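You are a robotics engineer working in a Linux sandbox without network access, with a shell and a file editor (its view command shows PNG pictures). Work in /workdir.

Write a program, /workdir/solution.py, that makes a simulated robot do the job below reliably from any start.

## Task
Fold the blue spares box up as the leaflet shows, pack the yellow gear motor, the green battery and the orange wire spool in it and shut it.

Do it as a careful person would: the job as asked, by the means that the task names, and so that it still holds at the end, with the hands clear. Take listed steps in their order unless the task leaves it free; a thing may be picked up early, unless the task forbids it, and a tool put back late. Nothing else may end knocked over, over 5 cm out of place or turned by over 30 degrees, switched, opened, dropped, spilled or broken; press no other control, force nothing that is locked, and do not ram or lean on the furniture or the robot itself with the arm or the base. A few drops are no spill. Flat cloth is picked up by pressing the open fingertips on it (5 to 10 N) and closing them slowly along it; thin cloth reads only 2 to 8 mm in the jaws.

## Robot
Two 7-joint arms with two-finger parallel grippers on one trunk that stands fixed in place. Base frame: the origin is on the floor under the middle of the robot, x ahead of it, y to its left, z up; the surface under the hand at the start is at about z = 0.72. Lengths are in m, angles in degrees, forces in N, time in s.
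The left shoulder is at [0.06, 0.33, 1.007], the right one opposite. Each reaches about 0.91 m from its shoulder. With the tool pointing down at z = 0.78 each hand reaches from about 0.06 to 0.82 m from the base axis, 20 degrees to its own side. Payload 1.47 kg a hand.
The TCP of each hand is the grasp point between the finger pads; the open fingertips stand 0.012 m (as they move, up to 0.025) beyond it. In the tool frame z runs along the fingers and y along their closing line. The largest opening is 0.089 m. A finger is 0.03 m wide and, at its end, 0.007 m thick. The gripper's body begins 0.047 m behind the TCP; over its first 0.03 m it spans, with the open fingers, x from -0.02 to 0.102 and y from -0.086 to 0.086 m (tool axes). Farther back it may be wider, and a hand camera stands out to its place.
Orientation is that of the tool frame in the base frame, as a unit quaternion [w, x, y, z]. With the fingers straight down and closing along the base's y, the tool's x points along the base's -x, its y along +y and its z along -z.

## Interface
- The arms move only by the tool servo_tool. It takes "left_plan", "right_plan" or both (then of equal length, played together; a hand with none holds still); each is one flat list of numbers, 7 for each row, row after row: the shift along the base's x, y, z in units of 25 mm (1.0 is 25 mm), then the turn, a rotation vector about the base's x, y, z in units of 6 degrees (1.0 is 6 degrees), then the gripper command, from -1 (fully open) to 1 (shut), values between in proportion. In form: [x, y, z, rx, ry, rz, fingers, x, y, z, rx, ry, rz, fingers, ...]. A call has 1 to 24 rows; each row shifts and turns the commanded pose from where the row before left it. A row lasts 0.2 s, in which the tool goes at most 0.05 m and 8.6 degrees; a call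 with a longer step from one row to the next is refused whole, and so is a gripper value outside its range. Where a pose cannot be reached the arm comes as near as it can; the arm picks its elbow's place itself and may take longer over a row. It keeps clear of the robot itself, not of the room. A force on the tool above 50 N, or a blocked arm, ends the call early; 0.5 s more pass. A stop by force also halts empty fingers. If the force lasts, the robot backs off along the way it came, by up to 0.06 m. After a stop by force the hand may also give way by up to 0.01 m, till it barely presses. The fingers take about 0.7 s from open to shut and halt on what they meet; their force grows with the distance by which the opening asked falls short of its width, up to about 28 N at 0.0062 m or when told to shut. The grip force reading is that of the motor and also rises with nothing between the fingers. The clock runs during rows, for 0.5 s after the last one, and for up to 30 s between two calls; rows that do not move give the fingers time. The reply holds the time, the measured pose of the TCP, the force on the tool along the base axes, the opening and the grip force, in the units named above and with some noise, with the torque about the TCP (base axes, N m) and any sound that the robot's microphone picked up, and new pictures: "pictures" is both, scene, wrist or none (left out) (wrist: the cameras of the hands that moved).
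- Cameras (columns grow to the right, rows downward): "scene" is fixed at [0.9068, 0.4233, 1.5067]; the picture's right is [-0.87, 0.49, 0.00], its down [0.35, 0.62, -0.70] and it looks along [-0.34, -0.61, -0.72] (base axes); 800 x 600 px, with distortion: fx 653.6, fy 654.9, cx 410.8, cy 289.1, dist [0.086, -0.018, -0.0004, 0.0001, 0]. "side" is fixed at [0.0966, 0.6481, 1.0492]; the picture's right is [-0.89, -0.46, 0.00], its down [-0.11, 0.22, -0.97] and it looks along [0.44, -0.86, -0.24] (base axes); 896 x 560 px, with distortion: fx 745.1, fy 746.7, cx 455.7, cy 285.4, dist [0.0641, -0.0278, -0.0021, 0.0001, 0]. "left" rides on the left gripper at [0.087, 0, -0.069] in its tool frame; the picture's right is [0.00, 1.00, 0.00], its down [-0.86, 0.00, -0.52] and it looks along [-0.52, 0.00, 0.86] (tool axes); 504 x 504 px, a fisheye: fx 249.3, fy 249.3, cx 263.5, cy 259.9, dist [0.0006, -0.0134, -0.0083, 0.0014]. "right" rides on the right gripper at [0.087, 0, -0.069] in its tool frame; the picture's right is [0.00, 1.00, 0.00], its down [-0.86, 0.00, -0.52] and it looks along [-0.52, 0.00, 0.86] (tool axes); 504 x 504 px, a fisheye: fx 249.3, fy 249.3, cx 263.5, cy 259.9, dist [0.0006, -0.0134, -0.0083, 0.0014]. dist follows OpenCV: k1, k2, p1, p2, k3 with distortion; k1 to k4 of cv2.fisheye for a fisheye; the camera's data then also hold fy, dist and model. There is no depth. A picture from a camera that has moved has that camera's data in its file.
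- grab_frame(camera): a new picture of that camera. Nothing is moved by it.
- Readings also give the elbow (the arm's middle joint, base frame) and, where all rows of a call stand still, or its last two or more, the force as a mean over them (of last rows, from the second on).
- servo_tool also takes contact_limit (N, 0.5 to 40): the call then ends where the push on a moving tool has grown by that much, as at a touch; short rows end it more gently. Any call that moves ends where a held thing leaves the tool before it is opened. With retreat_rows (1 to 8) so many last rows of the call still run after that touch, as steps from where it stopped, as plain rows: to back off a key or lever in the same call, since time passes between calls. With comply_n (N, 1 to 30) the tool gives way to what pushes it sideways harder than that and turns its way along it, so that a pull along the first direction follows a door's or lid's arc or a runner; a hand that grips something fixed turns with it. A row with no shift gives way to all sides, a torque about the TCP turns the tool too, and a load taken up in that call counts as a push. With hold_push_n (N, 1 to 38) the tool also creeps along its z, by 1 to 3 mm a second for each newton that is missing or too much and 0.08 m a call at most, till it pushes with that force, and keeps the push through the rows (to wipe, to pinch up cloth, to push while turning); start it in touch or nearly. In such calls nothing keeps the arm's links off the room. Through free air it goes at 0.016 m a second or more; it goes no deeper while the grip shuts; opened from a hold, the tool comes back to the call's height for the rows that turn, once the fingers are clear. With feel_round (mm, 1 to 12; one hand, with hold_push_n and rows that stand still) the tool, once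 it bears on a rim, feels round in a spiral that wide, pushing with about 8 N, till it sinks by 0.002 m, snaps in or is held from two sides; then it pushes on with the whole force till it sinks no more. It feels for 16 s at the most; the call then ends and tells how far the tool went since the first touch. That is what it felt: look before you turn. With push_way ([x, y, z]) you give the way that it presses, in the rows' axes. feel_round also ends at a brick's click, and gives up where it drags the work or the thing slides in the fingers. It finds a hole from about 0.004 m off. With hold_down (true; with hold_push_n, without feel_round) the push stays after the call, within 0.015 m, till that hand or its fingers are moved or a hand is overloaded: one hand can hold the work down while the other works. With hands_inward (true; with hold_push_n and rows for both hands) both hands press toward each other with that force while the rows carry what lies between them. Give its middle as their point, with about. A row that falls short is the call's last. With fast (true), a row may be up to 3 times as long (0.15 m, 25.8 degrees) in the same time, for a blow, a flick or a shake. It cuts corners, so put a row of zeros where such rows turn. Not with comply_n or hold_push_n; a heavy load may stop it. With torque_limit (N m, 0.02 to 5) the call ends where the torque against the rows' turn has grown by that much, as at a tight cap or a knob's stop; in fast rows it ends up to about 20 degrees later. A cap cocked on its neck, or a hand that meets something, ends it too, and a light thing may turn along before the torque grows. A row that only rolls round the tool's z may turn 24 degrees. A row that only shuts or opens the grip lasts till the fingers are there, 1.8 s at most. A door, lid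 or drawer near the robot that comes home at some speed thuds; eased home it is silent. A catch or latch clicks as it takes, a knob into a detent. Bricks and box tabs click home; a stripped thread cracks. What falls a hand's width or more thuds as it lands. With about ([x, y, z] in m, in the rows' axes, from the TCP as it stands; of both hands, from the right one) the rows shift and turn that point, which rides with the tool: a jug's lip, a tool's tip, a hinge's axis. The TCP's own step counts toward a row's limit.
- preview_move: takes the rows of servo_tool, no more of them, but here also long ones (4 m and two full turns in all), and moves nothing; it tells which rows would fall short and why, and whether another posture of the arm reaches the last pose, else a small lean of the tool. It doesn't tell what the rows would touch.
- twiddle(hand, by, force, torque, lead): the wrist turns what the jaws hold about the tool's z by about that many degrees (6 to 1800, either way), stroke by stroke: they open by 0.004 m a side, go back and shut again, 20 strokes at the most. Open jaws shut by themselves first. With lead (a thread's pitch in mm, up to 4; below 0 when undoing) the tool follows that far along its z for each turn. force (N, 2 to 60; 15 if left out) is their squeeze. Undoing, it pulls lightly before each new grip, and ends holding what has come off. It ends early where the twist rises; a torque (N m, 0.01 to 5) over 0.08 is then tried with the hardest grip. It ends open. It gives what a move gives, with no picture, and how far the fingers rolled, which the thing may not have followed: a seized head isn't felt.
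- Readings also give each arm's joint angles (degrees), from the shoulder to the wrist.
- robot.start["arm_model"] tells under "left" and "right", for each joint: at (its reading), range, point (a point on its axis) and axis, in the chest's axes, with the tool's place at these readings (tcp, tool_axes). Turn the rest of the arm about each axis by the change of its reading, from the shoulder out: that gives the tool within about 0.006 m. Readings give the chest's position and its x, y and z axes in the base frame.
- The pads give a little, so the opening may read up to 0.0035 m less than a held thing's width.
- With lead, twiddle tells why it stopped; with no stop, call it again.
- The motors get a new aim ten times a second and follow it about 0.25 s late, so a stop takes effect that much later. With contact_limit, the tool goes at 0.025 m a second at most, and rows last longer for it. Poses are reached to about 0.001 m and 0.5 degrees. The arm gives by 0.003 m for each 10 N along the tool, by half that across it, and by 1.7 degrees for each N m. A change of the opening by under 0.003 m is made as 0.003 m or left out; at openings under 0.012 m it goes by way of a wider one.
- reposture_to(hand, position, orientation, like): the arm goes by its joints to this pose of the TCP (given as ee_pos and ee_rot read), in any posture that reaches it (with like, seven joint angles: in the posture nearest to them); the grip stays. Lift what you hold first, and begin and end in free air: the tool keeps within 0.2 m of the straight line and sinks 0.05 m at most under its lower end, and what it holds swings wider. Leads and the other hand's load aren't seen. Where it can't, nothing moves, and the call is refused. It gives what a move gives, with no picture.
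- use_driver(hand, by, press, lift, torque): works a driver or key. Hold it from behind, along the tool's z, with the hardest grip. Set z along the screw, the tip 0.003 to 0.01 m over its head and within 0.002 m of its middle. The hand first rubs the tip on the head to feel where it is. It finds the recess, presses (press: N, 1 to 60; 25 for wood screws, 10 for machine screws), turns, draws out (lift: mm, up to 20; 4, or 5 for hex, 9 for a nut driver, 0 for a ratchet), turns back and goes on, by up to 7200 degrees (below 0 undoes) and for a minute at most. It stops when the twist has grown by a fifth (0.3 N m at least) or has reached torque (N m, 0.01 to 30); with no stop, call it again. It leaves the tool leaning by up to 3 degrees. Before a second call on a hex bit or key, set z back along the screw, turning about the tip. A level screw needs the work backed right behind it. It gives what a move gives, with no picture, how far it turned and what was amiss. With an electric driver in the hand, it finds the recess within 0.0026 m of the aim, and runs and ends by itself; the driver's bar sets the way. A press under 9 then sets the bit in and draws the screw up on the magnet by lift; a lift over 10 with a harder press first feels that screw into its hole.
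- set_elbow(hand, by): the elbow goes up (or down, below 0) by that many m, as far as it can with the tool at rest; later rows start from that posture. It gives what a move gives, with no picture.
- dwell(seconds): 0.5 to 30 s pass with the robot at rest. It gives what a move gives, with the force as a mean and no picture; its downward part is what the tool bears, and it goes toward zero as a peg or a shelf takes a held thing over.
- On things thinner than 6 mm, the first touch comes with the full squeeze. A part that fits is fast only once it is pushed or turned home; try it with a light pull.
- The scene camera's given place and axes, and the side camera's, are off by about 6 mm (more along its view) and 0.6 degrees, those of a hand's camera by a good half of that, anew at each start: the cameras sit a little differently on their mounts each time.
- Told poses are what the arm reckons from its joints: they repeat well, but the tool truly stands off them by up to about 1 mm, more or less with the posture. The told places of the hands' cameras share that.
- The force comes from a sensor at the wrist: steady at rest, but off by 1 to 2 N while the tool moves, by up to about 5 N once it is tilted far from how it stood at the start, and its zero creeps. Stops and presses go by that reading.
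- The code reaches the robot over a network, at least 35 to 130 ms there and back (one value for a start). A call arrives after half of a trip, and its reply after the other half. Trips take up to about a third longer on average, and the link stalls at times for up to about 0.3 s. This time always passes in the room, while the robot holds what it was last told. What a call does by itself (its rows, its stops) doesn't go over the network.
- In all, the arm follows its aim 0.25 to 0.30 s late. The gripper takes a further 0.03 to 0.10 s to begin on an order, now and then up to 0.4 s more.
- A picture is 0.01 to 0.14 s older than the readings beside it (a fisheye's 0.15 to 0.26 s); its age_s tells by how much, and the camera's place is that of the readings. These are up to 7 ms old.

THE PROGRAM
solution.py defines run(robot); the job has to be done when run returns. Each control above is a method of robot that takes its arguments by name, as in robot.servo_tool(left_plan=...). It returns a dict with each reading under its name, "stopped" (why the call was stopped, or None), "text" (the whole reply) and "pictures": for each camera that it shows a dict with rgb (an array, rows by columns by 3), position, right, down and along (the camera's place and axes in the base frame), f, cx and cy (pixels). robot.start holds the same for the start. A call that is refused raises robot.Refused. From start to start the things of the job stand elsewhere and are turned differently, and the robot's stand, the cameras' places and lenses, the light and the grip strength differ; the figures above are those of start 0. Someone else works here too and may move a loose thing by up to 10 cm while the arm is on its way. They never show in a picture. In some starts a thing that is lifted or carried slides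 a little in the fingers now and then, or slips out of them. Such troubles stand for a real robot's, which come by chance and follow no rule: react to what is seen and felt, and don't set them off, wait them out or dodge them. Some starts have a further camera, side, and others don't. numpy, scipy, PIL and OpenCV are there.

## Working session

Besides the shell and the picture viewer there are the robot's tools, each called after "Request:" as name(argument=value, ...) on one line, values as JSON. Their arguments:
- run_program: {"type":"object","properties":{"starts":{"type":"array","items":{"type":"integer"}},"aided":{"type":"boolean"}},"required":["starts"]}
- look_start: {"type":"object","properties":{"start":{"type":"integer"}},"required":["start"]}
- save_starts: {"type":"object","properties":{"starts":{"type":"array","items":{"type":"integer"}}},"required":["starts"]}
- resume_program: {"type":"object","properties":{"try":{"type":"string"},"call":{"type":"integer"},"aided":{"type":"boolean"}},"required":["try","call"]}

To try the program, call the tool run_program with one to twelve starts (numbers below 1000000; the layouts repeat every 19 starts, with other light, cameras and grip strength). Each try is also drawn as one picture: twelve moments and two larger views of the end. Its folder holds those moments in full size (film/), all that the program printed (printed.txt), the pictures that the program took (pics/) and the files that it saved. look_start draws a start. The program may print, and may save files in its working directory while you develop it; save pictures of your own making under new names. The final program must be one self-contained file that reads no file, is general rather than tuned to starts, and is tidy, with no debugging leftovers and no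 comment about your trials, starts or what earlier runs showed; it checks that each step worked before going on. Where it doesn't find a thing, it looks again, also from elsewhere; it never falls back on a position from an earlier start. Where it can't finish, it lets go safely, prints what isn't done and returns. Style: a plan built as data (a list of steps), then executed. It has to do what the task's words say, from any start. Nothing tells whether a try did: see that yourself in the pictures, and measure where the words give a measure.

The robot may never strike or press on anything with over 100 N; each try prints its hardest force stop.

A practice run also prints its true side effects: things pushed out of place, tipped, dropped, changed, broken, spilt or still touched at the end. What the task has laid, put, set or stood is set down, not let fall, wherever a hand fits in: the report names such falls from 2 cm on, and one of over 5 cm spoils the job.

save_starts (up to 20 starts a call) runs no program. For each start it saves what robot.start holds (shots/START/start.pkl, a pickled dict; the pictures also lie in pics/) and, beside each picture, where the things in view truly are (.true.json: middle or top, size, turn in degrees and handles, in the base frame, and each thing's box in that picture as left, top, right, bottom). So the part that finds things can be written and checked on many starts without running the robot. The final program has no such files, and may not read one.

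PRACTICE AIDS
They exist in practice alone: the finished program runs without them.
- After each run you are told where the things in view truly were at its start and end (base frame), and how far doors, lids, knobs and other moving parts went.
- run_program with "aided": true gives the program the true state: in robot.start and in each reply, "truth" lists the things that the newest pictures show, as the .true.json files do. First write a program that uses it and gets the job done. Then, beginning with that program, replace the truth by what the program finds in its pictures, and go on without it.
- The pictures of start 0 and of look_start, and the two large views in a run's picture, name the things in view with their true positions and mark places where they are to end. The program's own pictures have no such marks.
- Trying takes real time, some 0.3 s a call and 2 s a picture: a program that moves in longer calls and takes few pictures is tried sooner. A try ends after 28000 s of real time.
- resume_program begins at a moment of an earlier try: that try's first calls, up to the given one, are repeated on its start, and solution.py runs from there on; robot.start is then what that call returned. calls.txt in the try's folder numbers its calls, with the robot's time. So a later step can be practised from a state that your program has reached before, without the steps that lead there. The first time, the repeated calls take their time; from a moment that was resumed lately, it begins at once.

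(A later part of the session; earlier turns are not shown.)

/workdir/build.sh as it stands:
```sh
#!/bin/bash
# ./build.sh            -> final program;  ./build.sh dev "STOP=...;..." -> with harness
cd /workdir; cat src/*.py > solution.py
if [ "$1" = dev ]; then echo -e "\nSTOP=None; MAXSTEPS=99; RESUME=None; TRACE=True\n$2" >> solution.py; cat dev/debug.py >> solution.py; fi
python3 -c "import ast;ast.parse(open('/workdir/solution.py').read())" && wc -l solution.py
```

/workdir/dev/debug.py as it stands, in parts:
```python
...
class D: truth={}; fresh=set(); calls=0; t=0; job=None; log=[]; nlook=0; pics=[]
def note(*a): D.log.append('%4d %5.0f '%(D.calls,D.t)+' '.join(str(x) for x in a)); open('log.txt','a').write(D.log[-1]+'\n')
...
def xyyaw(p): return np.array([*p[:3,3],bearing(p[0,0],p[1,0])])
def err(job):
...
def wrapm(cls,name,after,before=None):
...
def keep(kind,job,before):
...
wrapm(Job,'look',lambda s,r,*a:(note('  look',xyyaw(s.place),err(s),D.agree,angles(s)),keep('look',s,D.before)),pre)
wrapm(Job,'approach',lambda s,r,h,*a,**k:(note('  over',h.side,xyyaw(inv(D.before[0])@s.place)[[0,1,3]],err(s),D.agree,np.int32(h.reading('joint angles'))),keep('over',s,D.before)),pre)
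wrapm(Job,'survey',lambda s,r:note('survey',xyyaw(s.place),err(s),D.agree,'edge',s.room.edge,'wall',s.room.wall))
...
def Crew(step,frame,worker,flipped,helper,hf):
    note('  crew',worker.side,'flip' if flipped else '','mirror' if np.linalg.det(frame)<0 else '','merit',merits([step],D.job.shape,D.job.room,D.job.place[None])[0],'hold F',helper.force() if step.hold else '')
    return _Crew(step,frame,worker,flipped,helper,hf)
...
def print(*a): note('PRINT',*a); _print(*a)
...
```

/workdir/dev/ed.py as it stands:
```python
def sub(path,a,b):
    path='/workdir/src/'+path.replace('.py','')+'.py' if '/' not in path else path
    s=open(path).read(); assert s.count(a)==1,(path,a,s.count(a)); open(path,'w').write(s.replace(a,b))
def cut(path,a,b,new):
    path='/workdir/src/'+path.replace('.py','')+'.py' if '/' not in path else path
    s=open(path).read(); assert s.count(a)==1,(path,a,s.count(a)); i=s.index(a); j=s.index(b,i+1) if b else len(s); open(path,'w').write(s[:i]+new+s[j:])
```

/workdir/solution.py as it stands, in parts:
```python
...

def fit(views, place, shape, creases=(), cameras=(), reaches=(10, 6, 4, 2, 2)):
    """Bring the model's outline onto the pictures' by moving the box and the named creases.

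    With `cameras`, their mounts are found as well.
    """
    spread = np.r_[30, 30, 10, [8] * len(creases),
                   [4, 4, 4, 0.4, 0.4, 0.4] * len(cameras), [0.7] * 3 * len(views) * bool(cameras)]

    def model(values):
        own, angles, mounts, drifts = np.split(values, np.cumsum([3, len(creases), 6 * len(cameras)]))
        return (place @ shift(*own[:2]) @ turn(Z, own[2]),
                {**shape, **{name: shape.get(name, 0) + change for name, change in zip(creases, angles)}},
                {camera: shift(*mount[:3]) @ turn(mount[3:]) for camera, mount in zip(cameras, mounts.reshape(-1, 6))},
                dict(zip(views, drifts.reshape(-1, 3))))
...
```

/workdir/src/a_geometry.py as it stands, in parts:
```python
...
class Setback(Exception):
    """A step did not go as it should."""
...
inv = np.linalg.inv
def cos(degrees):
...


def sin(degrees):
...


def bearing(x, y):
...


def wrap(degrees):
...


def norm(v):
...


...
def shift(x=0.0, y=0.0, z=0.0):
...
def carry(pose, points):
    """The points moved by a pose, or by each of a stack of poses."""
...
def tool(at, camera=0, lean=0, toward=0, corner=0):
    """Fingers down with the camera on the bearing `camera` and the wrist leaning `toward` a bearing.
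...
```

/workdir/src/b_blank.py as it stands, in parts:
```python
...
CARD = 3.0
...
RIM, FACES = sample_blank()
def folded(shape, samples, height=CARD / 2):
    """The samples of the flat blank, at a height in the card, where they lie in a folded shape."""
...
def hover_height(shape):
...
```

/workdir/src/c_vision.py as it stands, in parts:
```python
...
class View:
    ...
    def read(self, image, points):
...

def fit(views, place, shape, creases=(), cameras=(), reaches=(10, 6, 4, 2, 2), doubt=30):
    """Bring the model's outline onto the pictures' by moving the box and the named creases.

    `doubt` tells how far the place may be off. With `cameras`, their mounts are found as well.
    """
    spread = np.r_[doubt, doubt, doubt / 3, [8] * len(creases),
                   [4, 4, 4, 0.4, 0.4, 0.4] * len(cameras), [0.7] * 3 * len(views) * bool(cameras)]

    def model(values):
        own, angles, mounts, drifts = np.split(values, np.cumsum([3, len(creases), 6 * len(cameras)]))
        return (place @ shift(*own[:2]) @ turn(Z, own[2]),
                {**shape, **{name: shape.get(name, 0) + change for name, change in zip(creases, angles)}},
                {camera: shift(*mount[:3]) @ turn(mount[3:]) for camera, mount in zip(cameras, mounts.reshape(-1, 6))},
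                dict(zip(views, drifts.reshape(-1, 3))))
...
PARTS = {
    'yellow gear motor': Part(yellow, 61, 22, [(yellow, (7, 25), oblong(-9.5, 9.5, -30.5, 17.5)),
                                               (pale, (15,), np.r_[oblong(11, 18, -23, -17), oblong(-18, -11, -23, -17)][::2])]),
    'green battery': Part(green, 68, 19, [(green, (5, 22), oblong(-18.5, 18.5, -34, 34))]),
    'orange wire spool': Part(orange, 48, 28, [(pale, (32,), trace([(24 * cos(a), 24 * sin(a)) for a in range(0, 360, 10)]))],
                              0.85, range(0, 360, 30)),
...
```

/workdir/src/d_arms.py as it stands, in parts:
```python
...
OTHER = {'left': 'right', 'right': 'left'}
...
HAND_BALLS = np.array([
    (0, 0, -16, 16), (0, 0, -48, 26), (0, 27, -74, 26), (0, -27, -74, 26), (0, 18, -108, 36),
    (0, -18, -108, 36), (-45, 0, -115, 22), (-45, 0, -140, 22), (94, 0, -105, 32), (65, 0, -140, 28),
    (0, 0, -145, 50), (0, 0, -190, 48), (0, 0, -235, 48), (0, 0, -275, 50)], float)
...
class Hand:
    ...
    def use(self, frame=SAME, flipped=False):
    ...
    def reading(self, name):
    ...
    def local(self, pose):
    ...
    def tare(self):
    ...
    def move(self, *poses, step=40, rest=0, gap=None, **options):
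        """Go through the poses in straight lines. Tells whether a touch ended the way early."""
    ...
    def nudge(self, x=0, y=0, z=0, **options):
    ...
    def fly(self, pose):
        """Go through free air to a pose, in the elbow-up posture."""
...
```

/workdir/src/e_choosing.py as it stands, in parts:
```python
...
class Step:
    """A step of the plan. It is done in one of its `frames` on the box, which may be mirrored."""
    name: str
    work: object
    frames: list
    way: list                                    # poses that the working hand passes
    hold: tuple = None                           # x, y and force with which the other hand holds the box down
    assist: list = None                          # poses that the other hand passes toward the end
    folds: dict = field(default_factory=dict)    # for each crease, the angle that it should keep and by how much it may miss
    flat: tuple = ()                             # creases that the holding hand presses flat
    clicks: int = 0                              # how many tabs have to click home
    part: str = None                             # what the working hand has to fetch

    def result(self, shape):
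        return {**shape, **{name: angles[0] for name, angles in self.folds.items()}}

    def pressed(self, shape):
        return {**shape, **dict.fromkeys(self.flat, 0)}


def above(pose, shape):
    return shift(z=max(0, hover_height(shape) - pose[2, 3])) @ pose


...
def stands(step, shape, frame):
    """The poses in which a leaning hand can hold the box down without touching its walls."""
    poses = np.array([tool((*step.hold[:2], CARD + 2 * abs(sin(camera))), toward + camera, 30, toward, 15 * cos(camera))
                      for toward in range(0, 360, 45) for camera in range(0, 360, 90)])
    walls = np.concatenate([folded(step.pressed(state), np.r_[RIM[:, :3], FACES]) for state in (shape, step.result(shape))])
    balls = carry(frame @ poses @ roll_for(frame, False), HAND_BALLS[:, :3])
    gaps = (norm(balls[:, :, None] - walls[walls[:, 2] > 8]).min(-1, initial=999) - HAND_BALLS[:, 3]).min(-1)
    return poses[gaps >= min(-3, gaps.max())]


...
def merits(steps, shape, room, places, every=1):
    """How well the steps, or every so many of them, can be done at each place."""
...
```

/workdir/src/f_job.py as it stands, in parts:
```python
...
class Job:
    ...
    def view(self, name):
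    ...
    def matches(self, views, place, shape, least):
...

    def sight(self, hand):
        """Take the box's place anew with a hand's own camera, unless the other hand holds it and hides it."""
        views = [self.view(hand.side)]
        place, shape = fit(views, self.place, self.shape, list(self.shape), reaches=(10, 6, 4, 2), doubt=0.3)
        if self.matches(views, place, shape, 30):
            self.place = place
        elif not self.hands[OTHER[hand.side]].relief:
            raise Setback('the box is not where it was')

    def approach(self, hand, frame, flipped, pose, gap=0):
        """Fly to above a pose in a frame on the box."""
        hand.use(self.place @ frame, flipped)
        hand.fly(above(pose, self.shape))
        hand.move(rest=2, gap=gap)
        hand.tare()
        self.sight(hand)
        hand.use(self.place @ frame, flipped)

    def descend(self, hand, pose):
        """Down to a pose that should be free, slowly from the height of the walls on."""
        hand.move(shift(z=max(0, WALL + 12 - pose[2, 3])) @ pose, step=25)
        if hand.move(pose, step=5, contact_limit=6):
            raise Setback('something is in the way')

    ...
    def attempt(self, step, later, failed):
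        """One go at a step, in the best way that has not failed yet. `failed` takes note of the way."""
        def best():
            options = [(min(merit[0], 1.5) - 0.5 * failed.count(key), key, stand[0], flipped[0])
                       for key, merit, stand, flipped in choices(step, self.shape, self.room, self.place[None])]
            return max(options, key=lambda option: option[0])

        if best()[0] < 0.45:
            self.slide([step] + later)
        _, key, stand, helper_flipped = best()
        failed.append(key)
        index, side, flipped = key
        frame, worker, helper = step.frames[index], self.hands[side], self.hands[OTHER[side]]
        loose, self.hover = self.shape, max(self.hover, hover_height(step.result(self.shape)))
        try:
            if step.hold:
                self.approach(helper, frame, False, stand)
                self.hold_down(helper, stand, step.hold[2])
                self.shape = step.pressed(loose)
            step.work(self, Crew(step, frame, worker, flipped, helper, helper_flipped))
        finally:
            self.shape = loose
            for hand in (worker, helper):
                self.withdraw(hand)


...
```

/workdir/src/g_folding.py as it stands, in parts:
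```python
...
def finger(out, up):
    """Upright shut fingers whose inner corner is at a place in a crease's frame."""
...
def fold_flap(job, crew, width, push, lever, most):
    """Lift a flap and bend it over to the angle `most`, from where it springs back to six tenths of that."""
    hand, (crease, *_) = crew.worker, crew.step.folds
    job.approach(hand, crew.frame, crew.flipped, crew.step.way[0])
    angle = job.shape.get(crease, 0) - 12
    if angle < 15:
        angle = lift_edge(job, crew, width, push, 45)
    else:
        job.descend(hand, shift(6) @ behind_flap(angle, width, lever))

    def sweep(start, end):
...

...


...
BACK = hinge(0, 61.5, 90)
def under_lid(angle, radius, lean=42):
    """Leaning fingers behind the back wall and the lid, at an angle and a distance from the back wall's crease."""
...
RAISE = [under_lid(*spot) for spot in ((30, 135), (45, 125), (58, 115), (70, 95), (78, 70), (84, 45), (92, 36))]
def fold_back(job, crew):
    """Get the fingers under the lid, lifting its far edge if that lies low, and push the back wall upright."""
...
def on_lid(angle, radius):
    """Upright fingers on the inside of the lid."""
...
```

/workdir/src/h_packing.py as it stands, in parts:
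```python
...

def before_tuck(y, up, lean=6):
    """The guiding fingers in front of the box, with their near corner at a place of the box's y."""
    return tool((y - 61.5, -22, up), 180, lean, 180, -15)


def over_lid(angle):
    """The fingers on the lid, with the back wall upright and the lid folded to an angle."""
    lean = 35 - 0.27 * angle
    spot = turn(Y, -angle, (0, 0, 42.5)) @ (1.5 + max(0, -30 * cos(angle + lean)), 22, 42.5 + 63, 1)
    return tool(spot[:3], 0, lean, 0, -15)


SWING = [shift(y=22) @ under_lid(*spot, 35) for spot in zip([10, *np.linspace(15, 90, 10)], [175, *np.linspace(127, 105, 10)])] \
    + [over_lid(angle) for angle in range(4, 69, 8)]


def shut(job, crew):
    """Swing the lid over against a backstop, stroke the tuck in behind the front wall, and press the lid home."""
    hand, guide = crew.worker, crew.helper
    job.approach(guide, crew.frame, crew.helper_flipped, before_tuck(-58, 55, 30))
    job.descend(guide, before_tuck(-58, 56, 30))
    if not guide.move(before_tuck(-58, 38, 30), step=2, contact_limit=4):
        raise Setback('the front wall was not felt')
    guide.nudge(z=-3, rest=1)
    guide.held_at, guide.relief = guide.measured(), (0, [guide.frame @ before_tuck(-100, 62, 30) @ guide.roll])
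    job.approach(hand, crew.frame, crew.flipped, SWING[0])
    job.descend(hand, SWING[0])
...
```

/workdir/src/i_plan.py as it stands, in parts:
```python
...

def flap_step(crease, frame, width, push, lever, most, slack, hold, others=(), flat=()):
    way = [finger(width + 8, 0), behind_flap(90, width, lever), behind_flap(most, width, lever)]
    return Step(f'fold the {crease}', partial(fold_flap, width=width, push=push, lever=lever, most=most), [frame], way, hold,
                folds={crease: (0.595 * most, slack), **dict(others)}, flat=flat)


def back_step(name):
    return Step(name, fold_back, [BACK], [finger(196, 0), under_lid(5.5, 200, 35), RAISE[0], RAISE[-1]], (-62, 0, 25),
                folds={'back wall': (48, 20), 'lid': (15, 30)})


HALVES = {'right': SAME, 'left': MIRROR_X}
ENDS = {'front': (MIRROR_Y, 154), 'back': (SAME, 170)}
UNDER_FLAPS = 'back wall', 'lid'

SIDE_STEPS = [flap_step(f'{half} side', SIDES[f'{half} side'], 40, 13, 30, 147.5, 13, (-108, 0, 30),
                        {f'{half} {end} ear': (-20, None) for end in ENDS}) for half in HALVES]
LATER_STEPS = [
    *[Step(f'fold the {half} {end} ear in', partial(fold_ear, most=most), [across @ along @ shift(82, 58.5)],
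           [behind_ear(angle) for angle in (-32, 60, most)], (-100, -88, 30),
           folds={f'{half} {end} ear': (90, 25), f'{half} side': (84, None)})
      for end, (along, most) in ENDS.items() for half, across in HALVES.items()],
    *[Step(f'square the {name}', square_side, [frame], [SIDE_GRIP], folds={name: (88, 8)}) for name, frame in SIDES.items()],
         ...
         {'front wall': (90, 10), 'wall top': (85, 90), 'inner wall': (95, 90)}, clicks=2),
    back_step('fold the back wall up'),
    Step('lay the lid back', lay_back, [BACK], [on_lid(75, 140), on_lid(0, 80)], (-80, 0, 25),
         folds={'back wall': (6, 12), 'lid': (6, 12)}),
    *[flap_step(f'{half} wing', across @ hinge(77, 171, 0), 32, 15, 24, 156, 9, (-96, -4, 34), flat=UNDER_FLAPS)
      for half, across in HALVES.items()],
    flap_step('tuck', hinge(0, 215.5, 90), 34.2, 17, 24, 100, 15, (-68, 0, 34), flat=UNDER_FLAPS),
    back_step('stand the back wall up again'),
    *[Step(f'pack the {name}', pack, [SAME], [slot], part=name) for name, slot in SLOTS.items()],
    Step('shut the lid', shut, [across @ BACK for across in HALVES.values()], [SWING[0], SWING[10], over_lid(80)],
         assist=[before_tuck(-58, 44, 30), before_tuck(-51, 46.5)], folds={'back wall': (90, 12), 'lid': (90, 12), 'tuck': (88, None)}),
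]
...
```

```bash
cd /workdir; python3 - <<'E'
exec(open('/workdir/dev/ed.py').read())
sub('c_vision',", reaches=(10, 6, 4, 2, 2), doubt=30):",", reaches=(10, 6, 4, 2, 2)):")
sub('c_vision',"""    `doubt` tells how far the place may be off. With `cameras`""","""    With `cameras`""")
sub('c_vision',"spread = np.r_[doubt, doubt, doubt / 3, ","spread = np.r_[30, 30, 10, ")
cut('f_job',"    def sight(","    def descend(",'''    def sight(self, hand):
        """See with a hand's own camera that nobody has moved the box."""
        views = [self.view(hand.side)]
        if not self.matches(views, *fit(views, self.place, self.shape, list(self.shape), reaches=(8, 5, 3, 2)), 0):
            raise Setback('the box is not where it was')

    def approach(self, hand, frame, flipped, pose, gap=0):
        """Fly to above a pose in a frame on the box."""
        hand.use(self.place @ frame, flipped)
        hand.fly(above(pose, self.shape))
        hand.move(rest=2, gap=gap)
        hand.tare()
        if not self.hands[OTHER[hand.side]].relief:
            self.sight(hand)

''')
sub('f_job',"""        loose, self.hover = self.shape, max(self.hover, hover_height(step.result(self.shape)))
""","""        self.hover = max(self.hover, hover_height(step.result(self.shape)))
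""")
sub('f_job',"""                self.shape = step.pressed(loose)
""","")
sub('f_job',"""            self.shape = loose
""","")
sub('e_choosing',"""    flat: tuple = ()                             # creases that the holding hand presses flat
""","""    meanwhile: dict = field(default_factory=dict)  # angles that other creases take while the step is done
""")
cut('e_choosing',"\n    def pressed(","\n\ndef above(","")
sub('e_choosing',"folded(step.pressed(state), np.r_[RIM[:, :3], FACES]) for state in (shape, step.result(shape))","folded({**state, **step.meanwhile}, np.r_[RIM[:, :3], FACES]) for state in (shape, step.result(shape))")
sub('i_plan',"others=(), flat=()):","others=(), meanwhile=()):")
sub('i_plan',"flat=flat)","meanwhile=dict(meanwhile))")
s=open('/workdir/src/i_plan.py').read().replace("flat=UNDER_FLAPS","meanwhile=LID_FLAT").replace("UNDER_FLAPS = 'back wall', 'lid'","LID_FLAT = {'back wall': 0, 'lid': 0}"); open('/workdir/src/i_plan.py','w').write(s)
sub('i_plan',"folds={'back wall': (48, 20), 'lid': (15, 30)})","folds={'back wall': (45, 20), 'lid': (13, 30)}, meanwhile={'back wall': 90, 'lid': 28})")
sub('i_plan',"Step('lay the lid back', lay_back, [BACK], [on_lid(75, 140), on_lid(0, 80)], (-80, 0, 25),","Step('lay the lid back', lay_back, [BACK], [on_lid(75, 140), on_lid(0, 80)], (-70, 0, 25),")
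sub('/workdir/dev/debug.py',"wrapm(Job,'approach',lambda s,r,h,*a,**k:(note('  over',h.side,xyyaw(inv(D.before[0])@s.place)[[0,1,3]],err(s),D.agree,np.int32(h.reading('joint angles'))),keep('over',s,D.before)),pre)",
"""wrapm(Job,'sight',lambda s,r,h,*a,**k:(note('  over',h.side,D.agree,np.int32(h.reading('joint angles'))),keep('over',s,D.before)),pre)
_find_part=find_part
def find_part(view,part,near):
    f=_find_part(view,part,near); n=[k for k,v in PARTS.items() if v is part][0]; t=D.truth.get(n)
    note('  part',n[:6],f if f is None else xyyaw(f)[[0,1,3]],t and (np.array(t['centre'])*1000,t.get('yaw')),'' if n in D.fresh else '?'); return f""")
sub('/workdir/dev/debug.py',"merits([step],D.job.shape,D.job.room,D.job.place[None])[0],","merits([step],D.job.shape,D.job.room,D.job.place[None])[0],step.hold and helper.local(helper.aim)[:3,2],")
E
cat > dev/t18.py <<'E'
exec(open('/workdir/dev/vlib.py').read())
shape={}
for st in SIDE_STEPS+LATER_STEPS:
    if st.hold:
        S=stands(st,shape,st.frames[0]); print(st.name,len(S),[(int(round(bearing(*-p[:2,2]))),int(round(wrap(bearing(*p[:2,0])-bearing(*-p[:2,2]))))) for p in S])
    shape=st.result(shape)
E
python3 dev/t18.py; grep -n "meanwhile\|folds: dict" src/e_choosing.py
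```

```text
fold the right side 31 [(0, 90), (0, -180), (0, -90), (45, 0), (45, 90), (45, -180), (45, -90), (90, 0), (90, 90), (90, -180), (90, -90), (135, 0), (135, 90), (135, 180), (135, -90), (180, 0), (180, 90), (180, 180), (180, -90), (-135, 0), (-135, 90), (-135, -180), (-135, -90), (-90, 0), (-90, 90), (-90, -180), (-90, -90), (-45, 0), (-45, 90), (-45, -180), (-45, -90)]
fold the left side 23 [(0, 90), (0, -180), (0, -90), (45, 0), (45, 90), (45, -180), (45, -90), (90, 0), (90, 90), (90, -180), (90, -90), (135, 180), (180, 0), (180, 180), (-135, -180), (-90, 0), (-90, 90), (-90, -180), (-90, -90), (-45, 0), (-45, 90), (-45, -180), (-45, -90)]
fold the right front ear in 26 [(0, 90), (0, -180), (0, -90), (45, 90), (45, -180), (45, -90), (90, 0), (90, 90), (90, -180), (90, -90), (135, 90), (135, 180), (135, -90), (180, 0), (180, 180), (-135, 90), (-135, -180), (-135, -90), (-90, 0), (-90, 90), (-90, -180), (-90, -90), (-45, 0), (-45, 90), (-45, -180), (-45, -90)]
fold the left front ear in 26 [(0, 90), (0, -180), (0, -90), (45, 90), (45, -180), (45, -90), (90, 0), (90, 90), (90, -180), (90, -90), (135, 90), (135, 180), (135, -90), (180, 0), (180, 180), (-135, 90), (-135, -180), (-135, -90), (-90, 0), (-90, 90), (-90, -180), (-90, -90), (-45, 0), (-45, 90), (-45, -180), (-45, -90)]
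fold the right back ear in 23 [(0, 90), (0, -180), (0, -90), (45, 90), (45, -180), (45, -90), (90, 0), (90, 90), (90, -180), (90, -90), (135, 90), (135, 180), (135, -90), (180, 0), (180, 180), (-135, 0), (-135, -180), (-90, 0), (-90, -180), (-45, 0), (-45, 90), (-45, -180), (-45, -90)]
fold the left back ear in 23 [(0, 90), (0, -180), (0, -90), (45, 90), (45, -180), (45, -90), (90, 0), (90, 90), (90, -180), (90, -90), (135, 90), (135, 180), (135, -90), (180, 0), (180, 180), (-135, 0), (-135, -180), (-90, 0), (-90, -180), (-45, 0), (-45, 90), (-45, -180), (-45, -90)]
roll the front wall over and lock it 24 [(0, 90), (0, -180), (0, -90), (45, 90), (45, -180), (45, -90), (90, 90), (90, -180), (90, -90), (135, 0), (135, 90), (135, 180), (135, -90), (180, 0), (180, 90), (180, 180), (180, -90), (-135, 0), (-135, -180), (-90, 0), (-90, -180), (-45, 90), (-45, -180), (-45, -90)]
fold the back wall up 1 [(180, 0)]
lay the lid back 23 [(0, 90), (0, -180), (0, -90), (45, 90), (45, -180), (45, -90), (90, 0), (90, 90), (90, -180), (90, -90), (135, 0), (135, 180), (180, 0), (180, 180), (-135, 0), (-135, -180), (-90, 0), (-90, 90), (-90, -180), (-90, -90), (-45, 90), (-45, -180), (-45, -90)]
fold the right wing 31 [(0, 0), (0, 90), (0, -180), (0, -90), (45, 0), (45, 90), (45, -180), (45, -90), (90, 0), (90, 90), (90, -180), (90, -90), (135, 0), (135, 90), (135, 180), (135, -90), (180, 0), (180, 90), (180, 180), (180, -90), (-135, 0), (-135, 90), (-135, -180), (-135, -90), (-90, 0), (-90, 90), (-90, -180), (-90, -90), (-45, 90), (-45, -180), (-45, -90)]
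fold the left wing 29 [(0, 0), (0, 90), (0, -180), (0, -90), (45, 0), (45, 90), (45, -180), (45, -90), (90, 0), (90, 90), (90, -180), (90, -90), (135, 0), (135, 90), (135, 180), (135, -90), (180, 0), (180, 180), (-135, 0), (-135, 90), (-135, -180), (-135, -90), (-90, 0), (-90, 90), (-90, -180), (-90, -90), (-45, 90), (-45, -180), (-45, -90)]
fold the tuck 30 [(0, 0), (0, 90), (0, -180), (0, -90), (45, 0), (45, 90), (45, -180), (45, -90), (90, 0), (90, 90), (90, -180), (90, -90), (135, 90), (135, 180), (135, -90), (180, 0), (180, 90), (180, 180), (180, -90), (-135, 90), (-135, -180), (-135, -90), (-90, 0), (-90, 90), (-90, -180), (-90, -90), (-45, 0), (-45, 90), (-45, -180), (-45, -90)]
stand the back wall up again 2 [(180, 90), (180, -90)]
14:    folds: dict = field(default_factory=dict)    # for each crease, the angle that it should keep and by how much it may miss
15:    meanwhile: dict = field(default_factory=dict)  # angles that other creases take while the step is done
51:    walls = np.concatenate([folded({**state, **step.meanwhile}, np.r_[RIM[:, :3], FACES]) for state in (shape, step.result(shape))])
```

```bash
cd /workdir; cat > dev/t18.py <<'E'
exec(open('/workdir/dev/vlib.py').read())
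shape={}
for st in SIDE_STEPS+LATER_STEPS:
    if st.work is fold_back:
      for x in (-52,-58,-64,-70):
       for lean in (22,30):
        out=[]
        for toward in (90,135,180):
          for camera in range(0,360,90):
            pose=tool((x,0,CARD+2*abs(sin(camera))),toward+camera,lean,toward,15*cos(camera))
            walls=np.concatenate([folded({**shape,'back wall':90,'lid':18},np.r_[RIM[:,:3],FACES])])
            balls=carry(st.frames[0]@pose,HAND_BALLS[:,:3])
            g=(norm(balls[:,None]-walls[walls[:,2]>8]).min(-1)-HAND_BALLS[:,3]).min(); out.append(int(g))
        print(st.name[:5],x,lean,out)
    shape=st.result(shape)
E
python3 dev/t18.py
```

```text
fold  -52 22 [-41, -35, -41, -35, -8, 5, -19, -24, -12, -2, -16, -2]
fold  -52 30 [-28, -27, -28, -27, -12, 0, -19, -24, 5, -12, -12, -12]
fold  -58 22 [-35, -31, -35, -31, -2, 3, -19, -27, -6, -4, -19, -4]
fold  -58 30 [-23, -21, -23, -21, -7, -5, -25, -19, 11, -13, -13, -13]
fold  -64 22 [-29, -26, -29, -26, 2, 0, -20, -25, 0, -5, -19, -5]
fold  -64 30 [-19, -15, -19, -15, -2, -10, -30, -14, 16, -12, -19, -12]
fold  -70 22 [-23, -20, -23, -20, 6, -3, -25, -20, 5, -5, -15, -5]
fold  -70 30 [-15, -16, -15, -10, 3, -12, -26, -12, 10, -10, -25, -10]
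stand -52 22 [-38, -35, -38, -35, -31, -21, -31, -21, -21, -7, -21, -7]
stand -52 30 [-32, -46, -32, -46, -16, -14, -19, -8, -18, -12, -15, -12]
stand -58 22 [-38, -34, -38, -34, -26, -16, -26, -20, -16, -4, -16, -4]
stand -58 30 [-31, -44, -31, -44, -17, -9, -25, -7, -13, -13, -16, -13]
stand -64 22 [-35, -32, -35, -32, -21, -11, -21, -18, -14, -5, -14, -5]
stand -64 30 [-29, -41, -29, -41, -12, -10, -30, -10, -7, -12, -20, -12]
stand -70 22 [-35, -32, -35, -32, -18, -6, -25, -16, -19, -5, -15, -5]
stand -70 30 [-28, -36, -28, -36, -7, -12, -26, -12, -1, -10, -25, -10]
```

```bash
cd /workdir; python3 - <<'E'
exec(open('/workdir/dev/ed.py').read())
cut('h_packing',"def before_tuck(","def over_lid(","")
cut('h_packing',"    job.approach(guide, crew.frame, crew.helper_flipped, before_tuck(-58, 55, 30))","    job.approach(hand, crew.frame, crew.flipped, SWING[0])","    backstop(job, crew)\n")
open('/workdir/src/g_folding.py','a').write('''

def before_tuck(y, up, lean=6):
    """The helping fingers in front of the box, with their near corner at a place of the box's y."""
    return tool((y - 61.5, -22, up), 180, lean, 180, -15)


BACKSTOP = before_tuck(-58, 45, 30)


def backstop(job, crew):
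    """Rest the helping hand on the front wall's outer edge, so that the box can be pushed from behind."""
    helper = crew.helper
    job.approach(helper, crew.frame, crew.helper_flipped, BACKSTOP)
    job.descend(helper, shift(z=11) @ BACKSTOP)
    if not helper.move(shift(z=-7) @ BACKSTOP, step=2, contact_limit=4):
        raise Setback('the front wall was not felt')
    helper.relief = 0, [helper.frame @ before_tuck(-100, 62, 30) @ helper.roll]
    helper.nudge(z=-5, rest=1)


def stand_back(job, crew):
    backstop(job, crew)
    fold_back(job, crew)
''')
cut('i_plan',"def back_step(name):","HALVES = {","")
sub('i_plan',"    back_step('fold the back wall up'),\n","""    Step('fold the back wall up', fold_back, [BACK], [finger(196, 0), *BACK_WAY], (-69, 0, 25), folds=BACK_UP,
         meanwhile={'back wall': 90, 'lid': 18}),
""")
sub('i_plan',"    back_step('stand the back wall up again'),\n","""    Step('stand the back wall up again', stand_back, BACKS, BACK_WAY, assist=[BACKSTOP], folds=BACK_UP),
""")
sub('i_plan',"LID_FLAT = {","""BACKS = [across @ BACK for across in HALVES.values()]
BACK_WAY = [under_lid(5.5, 200, 35), RAISE[0], RAISE[-1]]
BACK_UP = {'back wall': (45, 20), 'lid': (13, 30)}
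LID_FLAT = {""")
sub('i_plan',"shut, [across @ BACK for across in HALVES.values()], ","shut, BACKS, ")
sub('i_plan',"assist=[before_tuck(-58, 44, 30), ","assist=[BACKSTOP, ")
sub('g_folding',"job.approach(hand, crew.frame, crew.flipped, crew.step.way[0])\n    if tuck","job.approach(hand, crew.frame, crew.flipped, finger(196, 0))\n    if tuck")
sub('/workdir/dev/debug.py',"step.hold and helper.local(helper.aim)[:3,2],","step.hold and helper.local(helper.aim)[:3,2],'hflip' if hf else '',")
E
./build.sh dev; sed -n '/^def shut/,$p' src/h_packing.py; sed -n 118,142p dev/prim2.py
```

```text
1513 solution.py
def shut(job, crew):
    """Swing the lid over against a backstop, stroke the tuck in behind the front wall, and press the lid home."""
    hand, guide = crew.worker, crew.helper
    backstop(job, crew)
    job.approach(hand, crew.frame, crew.flipped, SWING[0])
    job.descend(hand, SWING[0])
    hand.move(*SWING[1:11], step=12)
    hand.relief = 0, [hand.frame @ pose @ hand.roll for pose in [*SWING[-1:4:-1], SWING[0]]]
    for poses in (SWING[11:16], SWING[16:]):
        if hand.move(*poses, step=4, contact_limit=9):
            raise Setback('the wings do not go in')
    guide.move(before_tuck(-66, 52, 30), before_tuck(-80, 58))
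    guide.move(*[before_tuck(*spot) for spot in ((-71, 58), (-65, 51), (-58, 47), (-51, 46.5))], step=3, rest=2)
    hand.move(over_lid(74), over_lid(80), step=3, rest=2)
    for _ in range(8):
        if hand.point(-15)[2] < over_lid(79)[2, 3] + 15 * sin(14) or hand.force()[2] > 9:
            break
        hand.nudge(-0.4, 0, -2, rest=2)
    guide.nudge(-12, 0, 2, rest=1)
    for _ in range(10):
        if hand.force()[2] > 16:
            break
        hand.nudge(-0.4, 0, -3, rest=2)
    if hand.point(15)[2] > WALL + 3:
        raise Setback('the tuck does not go in')
    job.rig.wait(6)
    hand.relief = 0, [shift(z=up) @ hand.aim for up in range(2, 22, 2)]
    for side in (hand, guide):
        job.withdraw(side)
    job.rig.wait(10)
def shut2(s,h='left',start=(170,30,123,33,25),S=62):
    B=s.B; g=OTHER[h]
    RH=B.O(-90,(0,-1),30); R=B.O(90,(0,1),35)
    s.turn(g,(None,RH,1.0)); s.turn(h,(None,R,1.0)); s.go(h,(None,None,1.0),wait=3)
    G=lambda y,z,R=RH:B.W((0,y,z),R,0,(-15,0,0))
    s.over(g,G(-58,55),50); s.go(g,G(-58,55),wait=2); s.go(g,G(-58,40),step=0.002,contact_limit=4); s.up(g,-0.003,wait=2); sayr(s,'hold')
    L=lambda u,z,R=R:B.W((0,61.5+u,z),R,0,(-15,0,0))
    s.over(h,L(*start[:2]),80); s.go(h,L(*start[:2]),L(*start[2:4]),step=0.01)
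    s.go(h,*[L(r*cs(a)[0]+1.5*cs(a)[1],1.5+r*cs(a)[1]) for a,r in zip(np.linspace(start[4],90,12),np.linspace(125,42+S,12))],step=0.008)
    def W(a):
        c,n=cs(a); t=35-a*0.2; Ra=B.O(90,(0,1),t)
        low=max(0,30*(math.sin(math.radians(t))*n-math.cos(math.radians(t))*c))
        e=S if low==0 else S+30*(math.sin(math.radians(t))*c+math.cos(math.radians(t))*n)
        return L(-e*n+(1.5+low)*c,42.5+e*c+(1.5+low)*n,Ra) if False else L(-S*n+(1.5+low)*c,42.5+S*c+(1.5+low)*n,Ra)
    s.go(h,*[W(a) for a in range(4,69,8)],step=0.004,wait=2); sayr(s,'68',h); s.look('')
    RV=B.O(-90,(0,-1),6)
    s.go(g,G(-66,52),G(-80,58,RV),wait=1); s.look('free')
    for y,z in ((-71,58),(-65,51),(-58,47),(-51,46.5)):
        s.go(g,G(y,z,RV),step=0.003,wait=2); sayr(s,y,g); s.look('')
    for a in (74,80,86,90,94,98,102,106):
        o=s.go(h,W(a),step=0.004,wait=2); sayr(s,a,h); s.look('')
        if a==80: s.go(g,G(-62,47,RV),wait=1)
        if s.b.F(h)[2]>18: break
    s.b.take(s.r.dwell(seconds=6))
    s.up(h,0.03); s.look('rel'); s.up(h,0.12); s.look('rel'); off(s,g); s.b.take(s.r.dwell(seconds=20)); s.look('',('scene','side'))
```

Request:
run_program(starts=[1,3,4,6,7,9,10,13,14,15,16,17], aided=true)

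```text
start 1: the program ran to its end; ended at 993 s after 556 calls; force stops 0; side effects: none; picture: runs/055_start1/film.png
truly, at the start (base frame, m): blue spares box middle [0.404, 0.122, 0.721], turned 5.0 degrees; yellow gear motor middle [0.504, -0.145, 0.735], turned -154.0 degrees; blue spares box inside top [0.404, 0.123, 0.723], turned 5.0 degrees; green battery middle [0.426, -0.182, 0.733], turned 116.0 degrees; orange wire spool middle [0.348, -0.22, 0.738], turned 116.0 degrees; box leaflet middle [0.703, 0.026, 0.853], turned -90.0 degrees; blue spares box right side middle [0.506, 0.131, 0.721], turned to 0.0 degrees (shut 90.0, open 0.0); blue spares box right front ear middle [0.513, 0.047, 0.721], turned to -0.0 degrees (shut 90.0, open 0.0); picking tray middle [0.424, -0.183, 0.724], turned 116.0 degrees; blue spares box right back ear middle [0.499, 0.212, 0.721], turned to 0.0 degrees (shut 90.0, open 0.0); blue spares box front wall middle [0.411, 0.04, 0.721], turned to -0.0 degrees (shut 90.0, open 0.0); blue spares box wall top middle [0.413, 0.016, 0.721], turned to -0.0 degrees (shut 90.0, open 0.0); blue spares box inner wall middle [0.415, -0.007, 0.721], turned to 0.0 degrees (shut 90.0, open 0.0); blue spares box back wall middle [0.397, 0.204, 0.721], turned to -0.0 degrees (shut 90.0, open 0.0); blue spares box right lid wing middle [0.482, 0.291, 0.721], turned to 0.0 degrees (shut 90.0, open 0.0); blue spares box left side middle [0.302, 0.113, 0.721], turned to 0.0 degrees (shut 90.0, open 0.0)
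truly, at the end (base frame, m): blue spares box middle [0.368, 0.171, 0.721], turned -55.0 degrees; yellow gear motor middle [0.504, -0.145, 0.735], turned -154.0 degrees; blue spares box inside top [0.369, 0.172, 0.723], turned -55.0 degrees; green battery middle [0.426, -0.182, 0.733], turned 116.0 degrees; orange wire spool middle [0.348, -0.22, 0.738], turned 116.0 degrees; picking tray middle [0.424, -0.183, 0.724], turned 116.0 degrees; blue spares box right front ear middle [0.351, 0.092, 0.742], turned to 89.5 degrees (shut 90.0, open 0.0); blue spares box right side middle [0.414, 0.104, 0.742], turned to 90.5 degrees (shut 90.0, open 0.0); blue spares box left lid wing middle [0.448, 0.338, 0.727], turned to 0.1 degrees (shut 90.0, open 0.0); blue spares box wall top middle [0.319, 0.137, 0.763], turned to 82.2 degrees (shut 90.0, open 0.0); box leaflet middle [0.703, 0.026, 0.853], turned -90.0 degrees; blue spares box front wall middle [0.317, 0.136, 0.742], turned to 89.3 degrees (shut 90.0, open 0.0); blue spares box inner wall middle [0.323, 0.14, 0.743], turned to 96.7 degrees (shut 90.0, open 0.0); blue spares box right back ear middle [0.446, 0.154, 0.742], turned to 97.3 degrees (shut 90.0, open 0.0); blue spares box lid flap middle [0.55, 0.297, 0.746], turned to 58.2 degrees (shut 90.0, open 0.0); blue spares box left back ear middle [0.381, 0.25, 0.742], turned to 95.3 degrees (shut 90.0, open 0.0)
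truly, parts that move: blue spares box right side turns from 90 (shut) to 0 (open) degrees: 0 at the start, 0 to 158.3 on the way, 90.5 at the end; blue spares box right front ear turns from 90 (shut) to 0 (open) degrees: -0 at the start, -71.3 to 148.1 on the way, 89.5 at the end; blue spares box right back ear turns from 90 (shut) to 0 (open) degrees: 0 at the start, -71.2 to 166 on the way, 97.3 at the end; blue spares box front wall turns from 90 (shut) to 0 (open) degrees: -0 at the start, -0.1 to 91.2 on the way, 89.3 at the end; blue spares box wall top turns from 90 (shut) to 0 (open) degrees: -0 at the start, -0 to 98.5 on the way, 82.2 at the end; blue spares box inner wall turns from 90 (shut) to 0 (open) degrees: 0 at the start, 0 to 107.9 on the way, 96.7 at the end; blue spares box back wall turns from 90 (shut) to 0 (open) degrees: -0 at the start, -0.2 to 13.9 on the way, 0 at the end; blue spares box right lid wing turns from 90 (shut) to 0 (open) degrees: 0 at the start, 0 to 0.2 on the way, 0.2 at the end
fold the left side: the left side stands at 7 degrees
roll the front wall over and lock it: the fingers slipped off the edge of the flap
fold the back wall up: the back wall stands at -2 degrees
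fold the back wall up: the back wall stands at -4 degrees
fold the back wall up: the box is not where it was
fold the back wall up: the box is not where it was
Stopped because the box is not where it was. Not done: fold the back wall up; lay the lid back; fold the right wing; fold the left wing; fold the tuck; stand the back wall up again; pack the yellow gear motor; pack the green battery; pack the orange wire spool; shut the lid

start 3: the program ran to its end; ended at 235 s after 157 calls; force stops 1, the hardest at 52 N; side effects: none; picture: runs/055_start3/film.png
truly, at the start (base frame, m): blue spares box middle [0.444, 0.013, 0.721], turned -54.0 degrees; yellow gear motor middle [0.548, -0.174, 0.735], turned -103.0 degrees; blue spares box inside top [0.445, 0.014, 0.723], turned -54.0 degrees; green battery middle [0.526, -0.257, 0.733], turned 167.0 degrees; orange wire spool middle [0.506, -0.342, 0.738], turned 167.0 degrees; picking tray middle [0.526, -0.259, 0.724], turned 167.0 degrees; blue spares box left side middle [0.383, 0.095, 0.721], turned to 0.0 degrees (shut 90.0, open 0.0); blue spares box left front ear middle [0.316, 0.046, 0.721], turned to -0.0 degrees (shut 90.0, open 0.0); blue spares box front wall middle [0.377, -0.036, 0.721], turned to -0.0 degrees (shut 90.0, open 0.0); blue spares box wall top middle [0.358, -0.05, 0.721], turned to -0.0 degrees (shut 90.0, open 0.0); blue spares box inner wall middle [0.339, -0.064, 0.721], turned to 0.0 degrees (shut 90.0, open 0.0); blue spares box left back ear middle [0.449, 0.143, 0.721], turned to 0.0 degrees (shut 90.0, open 0.0); blue spares box back wall middle [0.51, 0.061, 0.721], turned to -0.0 degrees (shut 90.0, open 0.0); blue spares box right side middle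 [0.504, -0.07, 0.721], turned to 0.0 degrees (shut 90.0, open 0.0); blue spares box right front ear middle [0.436, -0.119, 0.721], turned to -0.0 degrees (shut 90.0, open 0.0); blue spares box right back ear middle [0.57, -0.021, 0.721], turned to 0.0 degrees (shut 90.0, open 0.0)
truly, at the end (base frame, m): blue spares box middle [0.454, 0.004, 0.721], turned -54.0 degrees; yellow gear motor middle [0.553, -0.18, 0.735], turned -105.0 degrees; blue spares box inside top [0.455, 0.005, 0.723], turned -54.0 degrees; green battery middle [0.53, -0.263, 0.733], turned 165.0 degrees; orange wire spool middle [0.507, -0.347, 0.738], turned 165.0 degrees; picking tray middle [0.53, -0.265, 0.724], turned 165.0 degrees; blue spares box right front ear middle [0.445, -0.128, 0.722], turned to 0.0 degrees (shut 90.0, open 0.0); blue spares box left lid wing middle [0.532, 0.173, 0.722], turned to 0.0 degrees (shut 90.0, open 0.0); blue spares box left back ear middle [0.469, 0.122, 0.741], turned to -9.6 degrees (shut 90.0, open 0.0); blue spares box inner wall middle [0.348, -0.072, 0.722], turned to -0.0 degrees (shut 90.0, open 0.0); blue spares box right side middle [0.513, -0.08, 0.722], turned to 0.3 degrees (shut 90.0, open 0.0); blue spares box wall top middle [0.367, -0.058, 0.722], turned to -0.0 degrees (shut 90.0, open 0.0); blue spares box front wall middle [0.387, -0.044, 0.722], turned to 0.1 degrees (shut 90.0, open 0.0); blue spares box left side middle [0.405, 0.072, 0.742], turned to 82.5 degrees (shut 90.0, open 0.0); blue spares box right back ear middle [0.579, -0.032, 0.722], turned to 0.3 degrees (shut 90.0, open 0.0); blue spares box lid middle [0.583, 0.096, 0.722], turned to 0.0 degrees (shut 90.0, open 0.0)
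truly, parts that move: blue spares box left side turns from 90 (shut) to 0 (open) degrees: 0 at the start, 0 to 144.1 on the way, 82.5 at the end; blue spares box left front ear turns from 90 (shut) to 0 (open) degrees: -0 at the start, -21.2 to -0 on the way, -9.6 at the end; blue spares box front wall turns from 90 (shut) to 0 (open) degrees: -0 at the start, -0 to 0.1 on the way, 0.1 at the end; blue spares box wall top turns from 90 (shut) to 0 (open) degrees: -0 at the start, -0 to -0 on the way, -0 at the end; blue spares box inner wall turns from 90 (shut) to 0 (open) degrees: 0 at the start, 0 to 0 on the way, -0 at the end; blue spares box left back ear turns from 90 (shut) to 0 (open) degrees: 0 at the start, -21.1 to 0.1 on the way, -9.6 at the end; blue spares box back wall turns from 90 (shut) to 0 (open) degrees: -0 at the start, -0 to 0.2 on the way, 0 at the end; blue spares box right side turns from 90 (shut) to 0 (open) degrees: 0 at the start, 0 to 0.4 on the way, 0.3 at the end
fold the left side: the left side stands at 23 degrees
fold the left side: reposture_to was refused: it found no way there; nothing moved
fold the left side: reposture_to was refused: it found no way there; nothing moved
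fold the left side: the left arm was stopped: stopped in row 3 (left hand): the force on the tool passed its limit at 52 N (the readings are from after the stop) (hand on the other arm); the commanded pose is now the measured one
Stopped because the left arm was stopped: stopped in row 3 (left hand): the force on the tool passed its limit at 52 N (the readings are from after the stop) (hand on the other arm); the commanded pose is now the measured one. Not done: fold the left side; fold the right side; fold the right front ear in; fold the left front ear in; fold the right back ear in; fold the left back ear in; square the right side; square the left side; roll the front wall over and lock it; fold the back wall up; lay the lid back; fold the right wing; fold the left wing; fold the tuck; stand the back wall up again; pack the yellow gear motor; pack the green battery; pack the orange wire spool; shut the lid

start 4: the program ran to its end; ended at 753 s after 425 calls; force stops 1, the hardest at 55 N; side effects: none; picture: runs/055_start4/film.png
truly, at the start (base frame, m): blue spares box middle [0.489, 0.028, 0.721], turned 43.0 degrees; yellow gear motor middle [0.61, -0.225, 0.735], turned -180.0 degrees; blue spares box inside top [0.488, 0.029, 0.723], turned 43.0 degrees; green battery middle [0.524, -0.224, 0.733], turned 90.0 degrees; orange wire spool middle [0.437, -0.224, 0.738], turned 90.0 degrees; blue spares box right back ear middle [0.507, 0.157, 0.721], turned to 0.0 degrees (shut 90.0, open 0.0); blue spares box right side middle [0.564, 0.098, 0.721], turned to 0.0 degrees (shut 90.0, open 0.0); blue spares box right lid wing middle [0.445, 0.209, 0.721], turned to 0.0 degrees (shut 90.0, open 0.0); blue spares box back wall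 middle [0.433, 0.088, 0.721], turned to -0.0 degrees (shut 90.0, open 0.0); blue spares box right front ear middle [0.621, 0.037, 0.721], turned to -0.0 degrees (shut 90.0, open 0.0); blue spares box lid middle [0.38, 0.144, 0.721], turned to -0.0 degrees (shut 90.0, open 0.0); picking tray middle [0.522, -0.224, 0.724], turned 90.0 degrees; blue spares box front wall middle [0.546, -0.032, 0.721], turned to -0.0 degrees (shut 90.0, open 0.0); blue spares box wall top middle [0.562, -0.049, 0.721], turned to -0.0 degrees (shut 90.0, open 0.0); blue spares box lid flap middle [0.33, 0.196, 0.721], turned to 0.0 degrees (shut 90.0, open 0.0); blue spares box left back ear middle [0.359, 0.017, 0.721], turned to 0.0 degrees (shut 90.0, open 0.0)
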